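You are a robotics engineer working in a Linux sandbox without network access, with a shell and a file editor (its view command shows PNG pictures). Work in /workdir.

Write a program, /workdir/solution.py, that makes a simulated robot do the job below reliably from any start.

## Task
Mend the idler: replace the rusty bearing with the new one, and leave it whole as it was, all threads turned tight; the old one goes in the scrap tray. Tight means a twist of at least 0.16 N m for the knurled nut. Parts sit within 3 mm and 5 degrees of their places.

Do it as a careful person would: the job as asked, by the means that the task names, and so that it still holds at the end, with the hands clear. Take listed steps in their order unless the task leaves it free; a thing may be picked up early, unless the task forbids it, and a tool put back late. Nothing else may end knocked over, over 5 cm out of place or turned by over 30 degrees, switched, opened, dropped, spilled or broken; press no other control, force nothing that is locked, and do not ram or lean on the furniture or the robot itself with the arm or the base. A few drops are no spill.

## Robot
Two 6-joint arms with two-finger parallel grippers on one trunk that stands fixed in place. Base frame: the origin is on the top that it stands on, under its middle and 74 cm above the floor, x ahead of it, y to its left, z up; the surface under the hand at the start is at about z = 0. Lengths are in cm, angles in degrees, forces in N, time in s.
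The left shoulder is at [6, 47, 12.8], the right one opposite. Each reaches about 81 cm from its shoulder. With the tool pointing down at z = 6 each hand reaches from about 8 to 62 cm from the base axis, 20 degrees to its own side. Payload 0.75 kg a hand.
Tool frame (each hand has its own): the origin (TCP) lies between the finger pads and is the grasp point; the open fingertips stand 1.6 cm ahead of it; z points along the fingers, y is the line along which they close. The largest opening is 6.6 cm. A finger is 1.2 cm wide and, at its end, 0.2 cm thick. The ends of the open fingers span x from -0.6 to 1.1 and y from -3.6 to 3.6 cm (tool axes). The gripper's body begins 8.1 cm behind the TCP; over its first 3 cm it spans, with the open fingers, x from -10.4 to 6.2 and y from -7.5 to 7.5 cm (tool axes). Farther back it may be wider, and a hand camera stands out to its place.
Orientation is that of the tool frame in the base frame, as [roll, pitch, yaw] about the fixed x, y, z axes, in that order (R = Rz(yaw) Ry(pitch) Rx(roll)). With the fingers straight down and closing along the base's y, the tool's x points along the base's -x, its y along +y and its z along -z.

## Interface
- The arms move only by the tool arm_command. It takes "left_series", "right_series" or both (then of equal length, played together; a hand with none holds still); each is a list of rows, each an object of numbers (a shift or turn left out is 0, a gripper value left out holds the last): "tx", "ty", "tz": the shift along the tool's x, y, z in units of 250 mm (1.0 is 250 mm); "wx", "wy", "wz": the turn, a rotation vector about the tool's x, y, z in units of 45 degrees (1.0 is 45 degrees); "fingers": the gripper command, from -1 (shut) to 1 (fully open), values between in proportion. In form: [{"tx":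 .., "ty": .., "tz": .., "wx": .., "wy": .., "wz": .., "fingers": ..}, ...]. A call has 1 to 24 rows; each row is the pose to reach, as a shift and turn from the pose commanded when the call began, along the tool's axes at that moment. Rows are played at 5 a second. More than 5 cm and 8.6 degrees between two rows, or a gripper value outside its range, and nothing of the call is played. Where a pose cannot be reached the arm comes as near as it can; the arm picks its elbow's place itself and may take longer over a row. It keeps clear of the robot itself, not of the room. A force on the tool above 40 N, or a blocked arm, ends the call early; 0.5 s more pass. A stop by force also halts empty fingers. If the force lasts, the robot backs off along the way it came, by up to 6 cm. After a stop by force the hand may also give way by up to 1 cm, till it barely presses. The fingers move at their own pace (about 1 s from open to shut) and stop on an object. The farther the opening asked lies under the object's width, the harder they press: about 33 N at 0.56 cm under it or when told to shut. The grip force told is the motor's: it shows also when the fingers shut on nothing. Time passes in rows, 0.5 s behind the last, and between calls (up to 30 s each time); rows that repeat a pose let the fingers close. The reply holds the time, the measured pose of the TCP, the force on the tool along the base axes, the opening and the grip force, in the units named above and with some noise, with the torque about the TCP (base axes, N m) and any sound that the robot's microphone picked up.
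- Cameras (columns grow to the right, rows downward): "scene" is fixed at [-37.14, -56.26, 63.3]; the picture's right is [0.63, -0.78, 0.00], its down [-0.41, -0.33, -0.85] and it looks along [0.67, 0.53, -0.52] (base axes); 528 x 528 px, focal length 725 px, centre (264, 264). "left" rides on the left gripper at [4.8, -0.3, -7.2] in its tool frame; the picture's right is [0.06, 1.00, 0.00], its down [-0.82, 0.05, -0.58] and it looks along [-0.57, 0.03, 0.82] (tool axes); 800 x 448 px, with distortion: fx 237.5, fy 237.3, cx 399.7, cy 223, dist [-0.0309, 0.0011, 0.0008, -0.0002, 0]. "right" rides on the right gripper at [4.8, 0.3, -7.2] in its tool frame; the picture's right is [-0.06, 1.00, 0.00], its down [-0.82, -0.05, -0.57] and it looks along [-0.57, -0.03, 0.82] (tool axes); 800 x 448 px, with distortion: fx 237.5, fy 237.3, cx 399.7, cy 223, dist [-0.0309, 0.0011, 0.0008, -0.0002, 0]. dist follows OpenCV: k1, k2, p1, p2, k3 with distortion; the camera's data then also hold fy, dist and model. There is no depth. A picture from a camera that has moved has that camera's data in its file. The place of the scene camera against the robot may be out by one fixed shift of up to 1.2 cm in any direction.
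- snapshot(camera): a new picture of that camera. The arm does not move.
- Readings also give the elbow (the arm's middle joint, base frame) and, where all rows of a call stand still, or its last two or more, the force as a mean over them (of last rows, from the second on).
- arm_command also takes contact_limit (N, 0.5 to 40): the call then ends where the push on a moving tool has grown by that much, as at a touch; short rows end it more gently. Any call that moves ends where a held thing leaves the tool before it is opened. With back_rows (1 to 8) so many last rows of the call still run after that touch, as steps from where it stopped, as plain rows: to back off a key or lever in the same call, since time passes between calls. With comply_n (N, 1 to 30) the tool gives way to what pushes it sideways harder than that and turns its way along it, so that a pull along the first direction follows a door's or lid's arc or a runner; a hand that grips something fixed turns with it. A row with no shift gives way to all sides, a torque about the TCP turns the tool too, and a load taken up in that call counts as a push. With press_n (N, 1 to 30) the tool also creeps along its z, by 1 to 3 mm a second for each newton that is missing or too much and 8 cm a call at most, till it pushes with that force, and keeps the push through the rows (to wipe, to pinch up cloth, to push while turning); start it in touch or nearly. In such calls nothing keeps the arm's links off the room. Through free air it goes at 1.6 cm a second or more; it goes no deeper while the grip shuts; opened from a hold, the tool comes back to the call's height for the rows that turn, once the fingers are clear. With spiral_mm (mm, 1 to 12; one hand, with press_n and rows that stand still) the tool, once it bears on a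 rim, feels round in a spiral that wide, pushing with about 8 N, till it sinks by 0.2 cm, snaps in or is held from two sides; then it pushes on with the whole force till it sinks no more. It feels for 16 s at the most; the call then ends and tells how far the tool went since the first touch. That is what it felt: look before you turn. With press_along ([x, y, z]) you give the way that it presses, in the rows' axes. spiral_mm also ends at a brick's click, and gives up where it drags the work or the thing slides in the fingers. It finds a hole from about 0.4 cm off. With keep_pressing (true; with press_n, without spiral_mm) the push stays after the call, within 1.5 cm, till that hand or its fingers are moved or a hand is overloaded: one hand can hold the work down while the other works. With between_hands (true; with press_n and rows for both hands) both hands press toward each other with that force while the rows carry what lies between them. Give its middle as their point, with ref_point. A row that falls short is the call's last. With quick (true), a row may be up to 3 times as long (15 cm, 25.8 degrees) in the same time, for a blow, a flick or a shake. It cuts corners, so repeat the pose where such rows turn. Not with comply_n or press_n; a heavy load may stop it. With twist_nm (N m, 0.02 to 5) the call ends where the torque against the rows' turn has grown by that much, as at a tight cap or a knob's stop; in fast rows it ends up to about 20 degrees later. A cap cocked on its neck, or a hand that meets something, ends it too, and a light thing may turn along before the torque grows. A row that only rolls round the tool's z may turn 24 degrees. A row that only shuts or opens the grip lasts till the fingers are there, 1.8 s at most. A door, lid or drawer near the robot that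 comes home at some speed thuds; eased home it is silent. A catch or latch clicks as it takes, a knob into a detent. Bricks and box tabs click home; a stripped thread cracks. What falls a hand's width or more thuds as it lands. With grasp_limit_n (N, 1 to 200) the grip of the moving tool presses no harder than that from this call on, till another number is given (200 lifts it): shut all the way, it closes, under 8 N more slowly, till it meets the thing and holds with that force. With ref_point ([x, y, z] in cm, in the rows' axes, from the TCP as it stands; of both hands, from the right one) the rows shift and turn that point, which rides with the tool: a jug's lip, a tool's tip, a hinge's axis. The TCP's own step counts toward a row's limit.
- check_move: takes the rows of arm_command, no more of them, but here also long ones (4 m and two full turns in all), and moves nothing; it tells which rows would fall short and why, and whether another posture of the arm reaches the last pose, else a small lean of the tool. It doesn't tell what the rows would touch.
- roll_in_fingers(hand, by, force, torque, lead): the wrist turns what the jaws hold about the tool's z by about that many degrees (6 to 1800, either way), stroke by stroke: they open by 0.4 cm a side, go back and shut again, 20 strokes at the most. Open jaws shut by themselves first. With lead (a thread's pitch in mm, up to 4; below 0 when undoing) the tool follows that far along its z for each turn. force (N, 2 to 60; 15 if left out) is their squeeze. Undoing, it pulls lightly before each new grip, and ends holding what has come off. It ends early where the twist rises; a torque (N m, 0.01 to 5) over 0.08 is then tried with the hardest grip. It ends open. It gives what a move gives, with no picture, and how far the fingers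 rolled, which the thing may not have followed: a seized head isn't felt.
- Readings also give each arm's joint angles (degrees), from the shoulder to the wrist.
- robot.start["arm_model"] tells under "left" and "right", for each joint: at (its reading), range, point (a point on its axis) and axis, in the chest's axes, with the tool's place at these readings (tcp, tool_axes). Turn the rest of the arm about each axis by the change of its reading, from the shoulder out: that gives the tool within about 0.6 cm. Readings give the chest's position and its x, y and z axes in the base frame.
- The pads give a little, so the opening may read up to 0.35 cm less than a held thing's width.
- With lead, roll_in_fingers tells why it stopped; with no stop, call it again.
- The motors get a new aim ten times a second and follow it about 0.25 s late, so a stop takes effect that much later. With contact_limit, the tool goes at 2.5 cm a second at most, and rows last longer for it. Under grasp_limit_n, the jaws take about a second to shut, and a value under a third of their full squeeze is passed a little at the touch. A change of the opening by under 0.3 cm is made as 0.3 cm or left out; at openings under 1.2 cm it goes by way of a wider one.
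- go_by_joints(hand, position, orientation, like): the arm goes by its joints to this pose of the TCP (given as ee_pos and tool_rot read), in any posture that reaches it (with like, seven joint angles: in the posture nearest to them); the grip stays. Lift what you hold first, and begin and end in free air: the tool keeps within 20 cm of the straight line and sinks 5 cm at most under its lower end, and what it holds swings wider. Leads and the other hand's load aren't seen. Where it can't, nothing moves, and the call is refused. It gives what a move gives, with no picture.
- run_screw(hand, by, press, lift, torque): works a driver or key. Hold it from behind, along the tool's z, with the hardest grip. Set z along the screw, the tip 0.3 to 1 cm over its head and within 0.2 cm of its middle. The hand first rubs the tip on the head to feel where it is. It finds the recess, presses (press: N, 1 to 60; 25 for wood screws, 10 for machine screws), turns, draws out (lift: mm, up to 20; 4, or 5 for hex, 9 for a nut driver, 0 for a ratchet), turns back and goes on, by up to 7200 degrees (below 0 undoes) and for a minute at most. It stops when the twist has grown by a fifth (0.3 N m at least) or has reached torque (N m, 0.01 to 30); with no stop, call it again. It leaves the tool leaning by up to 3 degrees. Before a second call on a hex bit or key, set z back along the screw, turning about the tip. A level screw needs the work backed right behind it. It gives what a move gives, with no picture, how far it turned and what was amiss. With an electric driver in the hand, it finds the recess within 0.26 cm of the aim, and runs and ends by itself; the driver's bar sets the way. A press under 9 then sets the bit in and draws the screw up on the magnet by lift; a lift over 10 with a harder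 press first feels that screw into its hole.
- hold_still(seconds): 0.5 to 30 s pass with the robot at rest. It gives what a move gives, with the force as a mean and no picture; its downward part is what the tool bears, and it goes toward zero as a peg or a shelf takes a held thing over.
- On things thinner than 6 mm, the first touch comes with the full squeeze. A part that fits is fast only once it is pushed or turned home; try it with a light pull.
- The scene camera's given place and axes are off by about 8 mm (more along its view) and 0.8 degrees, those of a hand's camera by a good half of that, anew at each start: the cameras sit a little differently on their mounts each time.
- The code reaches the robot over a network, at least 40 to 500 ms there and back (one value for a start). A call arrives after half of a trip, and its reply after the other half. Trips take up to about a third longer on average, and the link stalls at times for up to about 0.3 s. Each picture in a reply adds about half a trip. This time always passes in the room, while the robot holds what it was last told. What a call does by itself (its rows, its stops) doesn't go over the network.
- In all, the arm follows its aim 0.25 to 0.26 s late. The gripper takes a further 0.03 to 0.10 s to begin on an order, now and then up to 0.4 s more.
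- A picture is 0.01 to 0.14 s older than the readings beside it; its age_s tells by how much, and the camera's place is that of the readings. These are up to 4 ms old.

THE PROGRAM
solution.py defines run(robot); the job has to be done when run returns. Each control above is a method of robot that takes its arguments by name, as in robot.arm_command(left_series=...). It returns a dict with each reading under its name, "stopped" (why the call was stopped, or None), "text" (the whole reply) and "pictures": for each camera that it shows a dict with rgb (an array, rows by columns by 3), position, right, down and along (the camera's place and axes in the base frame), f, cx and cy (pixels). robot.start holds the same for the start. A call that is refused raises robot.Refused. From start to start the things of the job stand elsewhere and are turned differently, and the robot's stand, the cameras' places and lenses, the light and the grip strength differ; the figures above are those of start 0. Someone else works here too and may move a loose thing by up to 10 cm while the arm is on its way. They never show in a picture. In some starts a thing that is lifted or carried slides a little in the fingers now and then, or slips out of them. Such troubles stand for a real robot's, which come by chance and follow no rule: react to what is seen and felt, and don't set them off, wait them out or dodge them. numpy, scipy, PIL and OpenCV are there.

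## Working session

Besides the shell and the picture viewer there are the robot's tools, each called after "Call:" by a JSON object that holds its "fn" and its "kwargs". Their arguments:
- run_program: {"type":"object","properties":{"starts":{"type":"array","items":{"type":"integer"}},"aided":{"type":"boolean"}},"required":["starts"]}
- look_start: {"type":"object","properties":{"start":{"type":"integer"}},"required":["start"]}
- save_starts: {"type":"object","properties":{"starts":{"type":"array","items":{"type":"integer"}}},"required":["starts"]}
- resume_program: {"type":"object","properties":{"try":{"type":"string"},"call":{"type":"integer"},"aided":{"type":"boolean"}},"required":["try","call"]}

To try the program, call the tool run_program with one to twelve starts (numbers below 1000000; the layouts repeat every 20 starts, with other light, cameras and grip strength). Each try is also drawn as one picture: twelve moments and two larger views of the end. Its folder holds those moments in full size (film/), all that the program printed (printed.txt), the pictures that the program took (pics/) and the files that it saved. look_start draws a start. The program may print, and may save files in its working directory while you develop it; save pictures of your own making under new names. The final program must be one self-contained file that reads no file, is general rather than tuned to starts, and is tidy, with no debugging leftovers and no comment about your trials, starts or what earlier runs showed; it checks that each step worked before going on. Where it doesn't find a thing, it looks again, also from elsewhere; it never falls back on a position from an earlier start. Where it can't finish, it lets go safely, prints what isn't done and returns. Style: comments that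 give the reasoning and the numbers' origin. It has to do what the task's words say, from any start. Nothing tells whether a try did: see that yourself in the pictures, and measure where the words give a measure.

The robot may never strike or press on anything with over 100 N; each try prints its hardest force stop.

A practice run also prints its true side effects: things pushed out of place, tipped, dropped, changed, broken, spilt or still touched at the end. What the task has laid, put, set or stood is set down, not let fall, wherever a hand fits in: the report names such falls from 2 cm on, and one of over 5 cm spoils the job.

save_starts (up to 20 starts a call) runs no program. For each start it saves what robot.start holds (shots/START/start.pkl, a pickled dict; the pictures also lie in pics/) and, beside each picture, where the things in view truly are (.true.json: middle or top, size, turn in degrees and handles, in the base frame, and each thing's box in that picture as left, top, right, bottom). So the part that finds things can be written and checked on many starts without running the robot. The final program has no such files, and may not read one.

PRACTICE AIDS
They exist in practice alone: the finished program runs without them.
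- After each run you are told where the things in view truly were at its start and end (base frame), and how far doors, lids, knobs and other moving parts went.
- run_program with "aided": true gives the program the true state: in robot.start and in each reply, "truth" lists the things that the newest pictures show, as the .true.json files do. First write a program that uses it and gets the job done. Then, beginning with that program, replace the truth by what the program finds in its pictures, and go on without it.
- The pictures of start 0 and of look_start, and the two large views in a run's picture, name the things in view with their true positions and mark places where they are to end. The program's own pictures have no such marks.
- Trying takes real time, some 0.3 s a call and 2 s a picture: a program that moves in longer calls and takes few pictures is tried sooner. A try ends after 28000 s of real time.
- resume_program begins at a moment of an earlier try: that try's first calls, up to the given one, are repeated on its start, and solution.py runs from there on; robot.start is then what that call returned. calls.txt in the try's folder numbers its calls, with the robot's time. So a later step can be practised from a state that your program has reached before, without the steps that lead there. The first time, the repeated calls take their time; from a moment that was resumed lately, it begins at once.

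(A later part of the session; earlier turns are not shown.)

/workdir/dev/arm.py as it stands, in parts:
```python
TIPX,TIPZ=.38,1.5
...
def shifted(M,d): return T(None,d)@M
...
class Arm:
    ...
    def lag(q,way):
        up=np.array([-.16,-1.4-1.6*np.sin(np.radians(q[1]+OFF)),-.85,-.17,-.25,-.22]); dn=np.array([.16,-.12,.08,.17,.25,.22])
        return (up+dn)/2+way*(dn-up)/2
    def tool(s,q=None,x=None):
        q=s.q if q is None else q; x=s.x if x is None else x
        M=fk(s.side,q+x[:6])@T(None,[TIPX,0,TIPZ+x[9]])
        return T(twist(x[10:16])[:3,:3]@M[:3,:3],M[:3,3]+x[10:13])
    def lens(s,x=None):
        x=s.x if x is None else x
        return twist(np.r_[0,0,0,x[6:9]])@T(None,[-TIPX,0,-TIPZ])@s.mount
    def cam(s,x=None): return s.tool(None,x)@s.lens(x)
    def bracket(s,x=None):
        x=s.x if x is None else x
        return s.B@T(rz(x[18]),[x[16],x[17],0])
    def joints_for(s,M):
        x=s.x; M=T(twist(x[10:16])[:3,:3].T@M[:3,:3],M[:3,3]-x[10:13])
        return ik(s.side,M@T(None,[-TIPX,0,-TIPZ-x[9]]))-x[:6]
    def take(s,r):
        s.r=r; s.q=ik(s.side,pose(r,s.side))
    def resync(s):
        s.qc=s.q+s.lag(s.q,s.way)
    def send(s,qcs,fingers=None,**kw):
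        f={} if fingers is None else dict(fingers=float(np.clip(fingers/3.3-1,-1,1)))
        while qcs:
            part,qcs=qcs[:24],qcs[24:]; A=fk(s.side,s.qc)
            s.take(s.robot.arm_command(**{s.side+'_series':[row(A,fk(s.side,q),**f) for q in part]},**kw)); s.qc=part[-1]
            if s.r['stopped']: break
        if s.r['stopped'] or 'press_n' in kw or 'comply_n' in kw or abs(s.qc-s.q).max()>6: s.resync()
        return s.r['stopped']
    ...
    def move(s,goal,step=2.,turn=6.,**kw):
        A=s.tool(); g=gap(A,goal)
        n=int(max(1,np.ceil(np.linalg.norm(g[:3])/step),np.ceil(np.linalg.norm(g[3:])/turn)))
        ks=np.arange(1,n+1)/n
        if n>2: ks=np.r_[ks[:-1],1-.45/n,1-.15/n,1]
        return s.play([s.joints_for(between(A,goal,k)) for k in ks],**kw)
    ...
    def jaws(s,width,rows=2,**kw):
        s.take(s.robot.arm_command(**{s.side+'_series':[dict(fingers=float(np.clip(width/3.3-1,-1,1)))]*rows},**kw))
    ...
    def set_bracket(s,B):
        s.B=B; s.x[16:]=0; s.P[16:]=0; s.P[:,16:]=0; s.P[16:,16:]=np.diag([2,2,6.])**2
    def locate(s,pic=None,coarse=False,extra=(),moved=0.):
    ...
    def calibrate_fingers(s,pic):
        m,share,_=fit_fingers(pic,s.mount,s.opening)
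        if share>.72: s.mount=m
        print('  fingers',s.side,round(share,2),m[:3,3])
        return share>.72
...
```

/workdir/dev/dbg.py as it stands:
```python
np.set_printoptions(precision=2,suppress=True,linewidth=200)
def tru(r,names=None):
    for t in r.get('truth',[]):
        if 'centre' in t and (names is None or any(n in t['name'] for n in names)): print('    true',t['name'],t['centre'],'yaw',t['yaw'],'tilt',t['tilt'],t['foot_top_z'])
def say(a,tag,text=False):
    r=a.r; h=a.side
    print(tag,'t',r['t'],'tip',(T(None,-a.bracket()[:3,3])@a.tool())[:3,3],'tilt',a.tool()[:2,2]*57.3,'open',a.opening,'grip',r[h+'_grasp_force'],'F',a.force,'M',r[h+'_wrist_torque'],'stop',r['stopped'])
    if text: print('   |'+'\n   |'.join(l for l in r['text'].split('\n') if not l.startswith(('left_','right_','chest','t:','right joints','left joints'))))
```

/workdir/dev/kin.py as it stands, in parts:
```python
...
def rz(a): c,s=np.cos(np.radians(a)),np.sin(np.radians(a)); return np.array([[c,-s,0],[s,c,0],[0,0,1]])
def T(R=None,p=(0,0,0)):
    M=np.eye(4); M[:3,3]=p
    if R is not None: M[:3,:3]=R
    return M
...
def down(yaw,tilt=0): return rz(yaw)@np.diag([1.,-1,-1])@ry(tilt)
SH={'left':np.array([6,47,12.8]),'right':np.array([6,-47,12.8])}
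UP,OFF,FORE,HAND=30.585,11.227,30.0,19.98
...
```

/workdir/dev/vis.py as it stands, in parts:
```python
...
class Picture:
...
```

Call:
{"fn": "resume_program", "kwargs": {"try": "011_start1", "call": 155, "aided": true}}

```text
start 1: the program ran to its end; ended at 302 s after 43 calls; force stops 0; side effects: id old is still touched; picture: runs/014_start1/film.png
truly, at the start (base frame, cm): idler bracket middle [21.3, 5.1, 5.5], turned -130.0 degrees; new bearing middle [40.4, 29.0, 1.5], turned -142.0 degrees; step pulley middle [21.3, 5.1, 6.4], turned -130.0 degrees; flanged bush middle [21.3, 5.1, 8.4], turned -130.0 degrees; end washer middle [21.3, 5.1, 9.9], turned -130.0 degrees; knurled nut middle [21.3, 5.1, 10.9], turned -130.0 degrees; scrap top [32.1, -24.5, 0.4], turned -89.0 degrees; scrap tray middle [32.1, -24.5, 1.3], turned -89.0 degrees; pulley leaflet middle [55.7, -0.7, 13.3], turned -97.0 degrees; spares board middle [42.7, 35.7, 0.8], turned -86.0 degrees
truly, at the end (base frame, cm): idler bracket middle [21.3, 5.3, 5.5], turned -131.0 degrees; new bearing middle [40.4, 29.0, 1.5], turned -142.0 degrees; step pulley middle [16.6, 25.7, 2.5], turned -130.0 degrees; flanged bush middle [16.6, 25.7, 4.5], turned -130.0 degrees; end washer middle [16.6, 25.7, 6.0], turned -131.0 degrees; knurled nut middle [8.7, 19.6, 0.8], turned -141.0 degrees; rusty bearing middle [21.3, 5.3, 5.5], turned -139.0 degrees; scrap top [32.1, -24.5, 0.4], turned -89.0 degrees; scrap tray middle [32.1, -24.5, 1.3], turned -89.0 degrees; pulley leaflet middle [55.7, -0.7, 13.3], turned -97.0 degrees; spares board middle [42.7, 35.7, 0.8], turned -86.0 degrees
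-16.9  -7.2] M [0.16, 0.15, 0.18] stop None
up t 266.8 tip [-0.06  0.05  0.36] tilt [ 1.82 -0.96] open 2.86 grip 33.4 F [  2.  -10.8  -8.7] M [-0.07, -0.06, 0.13] stop None
    true rusty bearing [21.3, 5.1, 3.7] yaw -131.0 tilt 0 [3.1, 4.3]
up t 269.4 tip [-0.1   0.1   0.48] tilt [ 1.65 -0.81] open 2.86 grip 33.1 F [  3.  -10.8  -9.6] M [0.19, 0.02, 0.12] stop None
up t 271.8 tip [-0.09  0.12  0.58] tilt [ 1.68 -0.9 ] open 2.86 grip 33.0 F [  0.9  -7.9 -10.2] M [-0.15, -0.02, 0.15] stop None
    true rusty bearing [21.3, 5.2, 3.9] yaw -131.0 tilt 0 [3.3, 4.5]
up t 274.4 tip [-0.12  0.16  0.67] tilt [ 1.65 -0.8 ] open 2.83 grip 33.0 F [  0.3  -3.8 -11.3] M [-0.21, -0.05, 0.14] stop None
up t 276.9 tip [-0.15  0.26  0.77] tilt [ 1.56 -0.52] open 2.77 grip 33.7 F [  0.    1.1 -15.1] M [-0.39, -0.03, 0.12] stop None
    true rusty bearing [21.3, 5.2, 4.1] yaw -138.0 tilt 1 [3.5, 4.7]
up t 279.5 tip [-0.16  0.25  0.93] tilt [ 1.56 -0.52] open 2.77 grip 33.3 F [ -0.6   1.  -13.8] M [-0.39, -0.07, 0.13] stop None
up t 281.9 tip [-0.14  0.26  1.04] tilt [ 1.55 -0.52] open 2.77 grip 33.1 F [ 2.  -9.8 -9.1] M [0.27, 0.05, 0.1] stop None
    true rusty bearing [21.3, 5.2, 4.4] yaw -139.0 tilt 1 [3.8, 4.9]
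up t 284.6 tip [-0.14  0.26  1.19] tilt [ 1.52 -0.42] open 2.77 grip 33.2 F [ 2.9 -9.  -9.3] M [0.15, 0.03, 0.14] stop None
up t 287.0 tip [-0.17  0.35  1.35] tilt [ 1.55 -0.21] open 2.77 grip 33.2 F [ -1.6   3.6 -16.7] M [-0.42, -0.1, 0.13] stop None
    true rusty bearing [21.3, 5.2, 4.7] yaw -139.0 tilt 1 [4.1, 5.2]
up t 289.6 tip [-0.16  0.31  1.46] tilt [ 1.52 -0.42] open 2.77 grip 33.3 F [  1.8  -6.7 -11.2] M [-0.09, -0.06, 0.12] stop None
up t 292.1 tip [-0.15  0.33  1.62] tilt [ 1.62 -0.39] open 2.77 grip 33.4 F [  0.9  -7.  -10.7] M [0.0, -0.05, 0.16] stop None
    true rusty bearing [21.3, 5.2, 4.9] yaw -139.0 tilt 1 [4.4, 5.5]
up t 294.7 tip [-0.15  0.32  1.76] tilt [ 1.43 -0.46] open 2.77 grip 33.2 F [  2.7  -7.5 -10.1] M [0.17, 0.14, 0.09] stop None
up t 297.1 tip [-0.16  0.33  1.9 ] tilt [ 1.52 -0.43] open 2.76 grip 33.5 F [ 2.4 -8.5 -9.6] M [0.19, 0.03, 0.13] stop None
    true rusty bearing [21.3, 5.3, 5.2] yaw -139.0 tilt 1 [4.6, 5.8]
up t 299.8 tip [-0.14  0.33  2.06] tilt [ 1.62 -0.39] open 2.76 grip 32.7 F [ 2.6 -8.3 -8.8] M [0.26, 0.04, 0.13] stop None
up t 302.2 tip [-0.2   0.38  2.16] tilt [ 1.58 -0.3 ] open 2.76 grip 32.7 F [  1.   -5.8 -10.3] M [0.1, 0.04, 0.13] stop None
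    true rusty bearing [21.3, 5.3, 5.5] yaw -139.0 tilt 1 [4.9, 6.1]
```

```bash
cd /workdir && cut -c1-170 runs/014_start1/printed.txt | head -22
```

```text
shut t 243.2 tip [-0.08  0.    0.01] tilt [ 1.77 -1.2 ] open 2.86 grip 33.5 F [ 0.42 -5.34 -1.32] M [0.0, -0.11, 0.05] stop None
roll t 244.5 tip [-0.03  0.    0.01] tilt [ 1.72 -1.24] open 2.86 grip 33.3 F [-1.2 -5.8  0.1] M [0.04, -0.05, 0.14] stop None
    true rusty bearing [21.4, 5.1, 3.4] yaw -139.0 tilt 0 [2.8, 3.9]
roll t 245.9 tip [ 0.01 -0.02  0.  ] tilt [ 1.58 -1.32] open 2.86 grip 32.9 F [  2.  -11.6   0.4] M [0.06, -0.01, 0.12] stop None
    true rusty bearing [21.4, 5.1, 3.4] yaw -149.0 tilt 0 [2.8, 3.9]
roll t 247.3 tip [-0.02 -0.06  0.01] tilt [ 1.59 -1.23] open 2.86 grip 32.9 F [ 2.  -9.7  0.8] M [-0.21, -0.09, 0.11] stop None
    true rusty bearing [21.4, 5.1, 3.4] yaw -160.0 tilt 0 [2.8, 3.9]
roll t 248.8 tip [-0.02 -0.01  0.  ] tilt [ 1.85 -1.17] open 2.86 grip 32.6 F [ 1.4 -4.9 -0.2] M [-0.07, 0.0, -0.13] stop None
    true rusty bearing [21.4, 5.1, 3.4] yaw -151.0 tilt 0 [2.8, 3.9]
roll t 250.2 tip [-0.05  0.01  0.02] tilt [ 1.77 -1.18] open 2.86 grip 33.2 F [ 1.2 -4.9  0. ] M [0.02, 0.05, -0.13] stop None
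    true rusty bearing [21.3, 5.1, 3.4] yaw -141.0 tilt 0 [2.8, 3.9]
roll t 251.6 tip [-0.06  0.01  0.02] tilt [ 1.85 -1.19] open 2.86 grip 32.5 F [ 1.7 -6.1  1.2] M [0.14, -0.05, -0.16] stop None
    true rusty bearing [21.3, 5.1, 3.4] yaw -131.0 tilt 0 [2.8, 3.9]
up t 254.2 tip [-0.06  0.02  0.03] tilt [ 1.69 -1.21] open 2.86 grip 32.7 F [ 1.2 -4.8 -2.2] M [-0.02, -0.05, 0.13] stop None
up t 256.7 tip [-0.08  0.02  0.04] tilt [ 1.69 -1.21] open 2.86 grip 32.8 F [-0.4 -3.6 -2.4] M [-0.15, -0.06, 0.1] stop None
    true rusty bearing [21.3, 5.1, 3.4] yaw -130.0 tilt 0 [2.8, 3.9]
up t 259.3 tip [-0.06  0.03  0.11] tilt [ 1.66 -1.12] open 2.86 grip 32.6 F [-0.3 -2.9 -3.4] M [-0.38, -0.14, 0.13] stop None
up t 261.7 tip [-0.02  0.01  0.2 ] tilt [ 1.66 -1.12] open 2.86 grip 32.5 F [  4.2 -15.8  -0.5] M [0.13, 0.0, 0.09] stop None
    true rusty bearing [21.4, 5.1, 3.5] yaw -129.0 tilt 0 [3.0, 4.1]
up t 264.3 tip [-0.07  0.01  0.26] tilt [ 1.62 -1.03] open 2.86 grip 32.8 F [  4.8 -16.9  -7.2] M [0.16, 0.15, 0.18] stop None
up t 266.8 tip [-0.06  0.05  0.36] tilt [ 1.82 -0.96] open 2.86 grip 33.4 F [  2.  -10.8  -8.7] M [-0.07, -0.06, 0.13] stop None
    true rusty bearing [21.3, 5.1, 3.7] yaw -131.0 tilt 0 [3.1, 4.3]
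```

```bash
cd /workdir && cat > dev/exp8.py <<'EOF'
def run(robot):
    h='left'; a=Arm.__new__(Arm); a.robot,a.side=robot,h; a.take(robot.start); a.x=np.zeros(19); a.way=np.array([0,-1,-1,0,0,0.]); a.resync()
    A=a.tool(); a.B=T(None,A[:3,3])
    a.jaws(0,3,grasp_limit_n=30); say(a,'shut'); A=a.tool()
    def twisting(z0,z1):
        qcs=[]; W=[20,40,20,0,-20,-40,-20,0]*2+[20,20,0,0]
        for i,w in enumerate(W):
            q=a.joints_for(A@T(None,[0,0,-(z0+(z1-z0)*min(1,(i+1)/18))])); qcs.append(q+a.lag(q,a.way)+extra+[0,0,0,0,0,w])
        a.send(qcs,quick=True); return q
    extra=np.zeros(6); z=0
    for k in range(8):
        q=twisting(z,z+1.2); z+=1.2; say(a,'up %.1f'%z); extra+=.6*(q-a.q)*[1,1,1,1,1,0]; print('   extra',extra)
        tru(robot.snapshot(camera='left'),['rusty'])
        if a.opening<2.5: break
        if k==2:
            a.jaws(4,6); say(a,'opened'); tru(robot.snapshot(camera='left'),['rusty']); a.jaws(0,3); say(a,'shut')
EOF
cat dev/kin.py dev/vis.py dev/arm.py dev/dbg.py dev/exp8.py > solution.py
```

```text
(no output)
```

Call:
{"fn": "resume_program", "kwargs": {"try": "011_start1", "call": 155, "aided": true}}

```text
start 1: the program ran to its end; ended at 266 s after 12 calls; force stops 0; side effects: id bracket is still touched; picture: runs/015_start1/film.png
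truly, at the start (base frame, cm): idler bracket middle [21.3, 5.1, 5.5], turned -130.0 degrees; new bearing middle [40.4, 29.0, 1.5], turned -142.0 degrees; step pulley middle [21.3, 5.1, 6.4], turned -130.0 degrees; flanged bush middle [21.3, 5.1, 8.4], turned -130.0 degrees; end washer middle [21.3, 5.1, 9.9], turned -130.0 degrees; knurled nut middle [21.3, 5.1, 10.9], turned -130.0 degrees; scrap top [32.1, -24.5, 0.4], turned -89.0 degrees; scrap tray middle [32.1, -24.5, 1.3], turned -89.0 degrees; pulley leaflet middle [55.7, -0.7, 13.3], turned -97.0 degrees; spares board middle [42.7, 35.7, 0.8], turned -86.0 degrees
truly, at the end (base frame, cm): idler bracket middle [21.1, 5.3, 5.5], turned -132.0 degrees; step pulley middle [16.6, 25.7, 2.5], turned -130.0 degrees; flanged bush middle [16.6, 25.7, 4.5], turned -130.0 degrees; end washer middle [16.6, 25.7, 6.0], turned -131.0 degrees; knurled nut middle [8.7, 19.6, 0.8], turned -141.0 degrees; rusty bearing middle [21.1, 5.3, 6.5], turned -142.0 degrees; scrap top [32.1, -24.5, 0.4], turned -89.0 degrees; scrap tray middle [32.1, -24.5, 1.3], turned -89.0 degrees; pulley leaflet middle [55.7, -0.7, 13.3], turned -97.0 degrees; spares board middle [42.7, 35.7, 0.8], turned -86.0 degrees
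shut t 243.2 tip [-0.08  0.    0.01] tilt [ 1.77 -1.2 ] open 2.86 grip 33.5 F [ 0.42 -5.34 -1.32] M [0.0, -0.11, 0.05] stop None
up 1.2 t 247.9 tip [-0.1   0.15  0.57] tilt [ 1.7  -0.72] open 2.84 grip 32.7 F [  2.4  -5.2 -10.6] M [-0.35, -0.05, -0.16] stop None
   extra [-0.01 -0.37 -0.19 -0.06  0.27  0.  ]
    true rusty bearing [21.3, 5.2, 3.9] yaw -134.0 tilt 0 [3.3, 4.5]
up 2.4 t 252.7 tip [-0.17  0.24  1.77] tilt [ 1.7 -0.4] open 2.76 grip 32.6 F [  2.7  -6.5 -13.9] M [-0.1, -0.05, -0.1] stop None
   extra [ 0.02 -0.77 -0.35 -0.19  0.36  0.  ]
    true rusty bearing [21.3, 5.2, 5.1] yaw -141.0 tilt 1 [4.5, 5.6]
up 3.6 t 257.6 tip [-0.21  0.27  3.23] tilt [ 1.7  -0.71] open 2.76 grip 33.4 F [  3.4  -8.5 -11.9] M [-0.05, 0.01, -0.12] stop None
   extra [ 0.02 -0.91 -0.58 -0.25  0.44  0.  ]
    true rusty bearing [21.3, 5.2, 6.5] yaw -141.0 tilt 1 [6.0, 7.1]
opened t 259.8 tip [-0.18  0.12  4.19] tilt [ 2.01 -1.66] open 3.96 grip 0.1 F [ 0.   -0.47 -7.64] M [-0.25, -0.13, -0.06] stop None
    true rusty bearing [21.3, 5.2, 6.5] yaw -141.0 tilt 1 [6.0, 7.1]
shut t 261.6 tip [-0.09  0.04  4.26] tilt [ 2.22 -1.89] open 1.16 grip 33.2 F [ 0.56 -0.82 -3.61] M [-0.31, -0.07, 0.04] stop None
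up 4.8 t 266.2 tip [-0.29  0.34  4.87] tilt [ 1.75 -0.92] open 1.16 grip 33.2 F [  1.8  -1.9 -10.6] M [0.29, 0.15, -0.18] stop None
   extra [ 0.03 -0.73 -0.78 -0.3   0.3   0.  ]
    true rusty bearing [21.1, 5.3, 6.5] yaw -142.0 tilt 1 [6.0, 7.1]
```

```bash
cd /workdir && cut -c1-170 runs/015_start1/printed.txt | head -16
```

```text
shut t 243.2 tip [-0.08  0.    0.01] tilt [ 1.77 -1.2 ] open 2.86 grip 33.5 F [ 0.42 -5.34 -1.32] M [0.0, -0.11, 0.05] stop None
up 1.2 t 247.9 tip [-0.1   0.15  0.57] tilt [ 1.7  -0.72] open 2.84 grip 32.7 F [  2.4  -5.2 -10.6] M [-0.35, -0.05, -0.16] stop None
   extra [-0.01 -0.37 -0.19 -0.06  0.27  0.  ]
    true rusty bearing [21.3, 5.2, 3.9] yaw -134.0 tilt 0 [3.3, 4.5]
up 2.4 t 252.7 tip [-0.17  0.24  1.77] tilt [ 1.7 -0.4] open 2.76 grip 32.6 F [  2.7  -6.5 -13.9] M [-0.1, -0.05, -0.1] stop None
   extra [ 0.02 -0.77 -0.35 -0.19  0.36  0.  ]
    true rusty bearing [21.3, 5.2, 5.1] yaw -141.0 tilt 1 [4.5, 5.6]
up 3.6 t 257.6 tip [-0.21  0.27  3.23] tilt [ 1.7  -0.71] open 2.76 grip 33.4 F [  3.4  -8.5 -11.9] M [-0.05, 0.01, -0.12] stop None
   extra [ 0.02 -0.91 -0.58 -0.25  0.44  0.  ]
    true rusty bearing [21.3, 5.2, 6.5] yaw -141.0 tilt 1 [6.0, 7.1]
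opened t 259.8 tip [-0.18  0.12  4.19] tilt [ 2.01 -1.66] open 3.96 grip 0.1 F [ 0.   -0.47 -7.64] M [-0.25, -0.13, -0.06] stop None
    true rusty bearing [21.3, 5.2, 6.5] yaw -141.0 tilt 1 [6.0, 7.1]
shut t 261.6 tip [-0.09  0.04  4.26] tilt [ 2.22 -1.89] open 1.16 grip 33.2 F [ 0.56 -0.82 -3.61] M [-0.31, -0.07, 0.04] stop None
up 4.8 t 266.2 tip [-0.29  0.34  4.87] tilt [ 1.75 -0.92] open 1.16 grip 33.2 F [  1.8  -1.9 -10.6] M [0.29, 0.15, -0.18] stop None
   extra [ 0.03 -0.73 -0.78 -0.3   0.3   0.  ]
    true rusty bearing [21.1, 5.3, 6.5] yaw -142.0 tilt 1 [6.0, 7.1]
```

```bash
cd /workdir && cat > dev/exp9.py <<'EOF'
def heading(a,p): return np.degrees(np.arctan2(*(SH[a.side]-p)[1::-1]))
def view(a,p,back,height,swing=0):
    """tool pose whose camera sees p in the clear upper half"""
    while True:
        az=heading(a,p)+swing
        R=down(az,-max(0,np.degrees(np.arctan2(back,height))-18))
        G=T(R,p+rz(az)@[back,0,height]-R@a.lens()[:3,3])
        if np.linalg.norm(G[:3,3]-(HAND+TIPZ)*G[:3,2]-SH[a.side])<56: return G
        back+=1
def run(robot):
    TR={t['name']:t for t in robot.start['truth']}
    arms={h:Arm(robot,h,robot.start) for h in SH}; log=[]
    def look(m,tag,loc=True,coarse=False,cal=False):
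        r=robot.snapshot(camera=m.side); m.raw=r['pictures'][m.side]; pic=Picture(m.raw)
        if cal: m.calibrate_fingers(pic)
        if loc: m.locate(pic,coarse)
        for t in r['truth']: TR[t['name']]=t
        log.append(dict(tag=tag,h=m.side,p=m.raw,q=m.q,x=m.x.copy(),cam=m.cam(),tool=m.tool(),B=m.B if m.B is None else m.bracket(),open=m.opening,truth=r.get('truth'),mount=m.mount))
    for h,a in arms.items():
        sg=np.sign(SH[h][1])
        a.move(T(down(180,-5),[17,sg*26,32]),3); look(a,'survey',0,cal=True)
        a.move(T(down(180,-15),[27,sg*30,32]),3); look(a,'survey',0,cal=True)
    r=robot.snapshot(camera='scene'); log.append(dict(tag='scene',p=r['pictures']['scene'],truth=r['truth']))
    b=TR['idler bracket']; c=np.array([*b['centre'][:2],0])
    for h,a in arms.items():
        a.set_bracket(T(rz(b['yaw']),c))
        for i,v in enumerate(((9,32,0),(9,26,40),(9,26,-40))):
            a.move(view(a,a.bracket()[:3,3],*v),3); look(a,'bracket',1,i==0)
        print(h,a.x,'bracket err',a.bracket()[:3,3]-c)
        p=np.array(TR['new bearing' if h=='left' else 'scrap tray']['centre'])*[1,1,0]+a.bracket()[:3,3]-c
        for v in ((6,26,0),(5,18,0),(5,14,60),(5,14,-60))[:4 if h=='left' else 2]:
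            a.move(view(a,p,*v),3); look(a,'new' if h=='left' else 'tray',0)
        a.move(shifted(a.tool(),[0,0,12]),3); a.move(T(down(180),[28,SH[h][1],28]),3)
    pickle.dump(log,open('log.pkl','wb'))
EOF
cat dev/kin.py dev/vis.py dev/arm.py dev/dbg.py dev/exp9.py > solution.py
```

```text
(no output)
```

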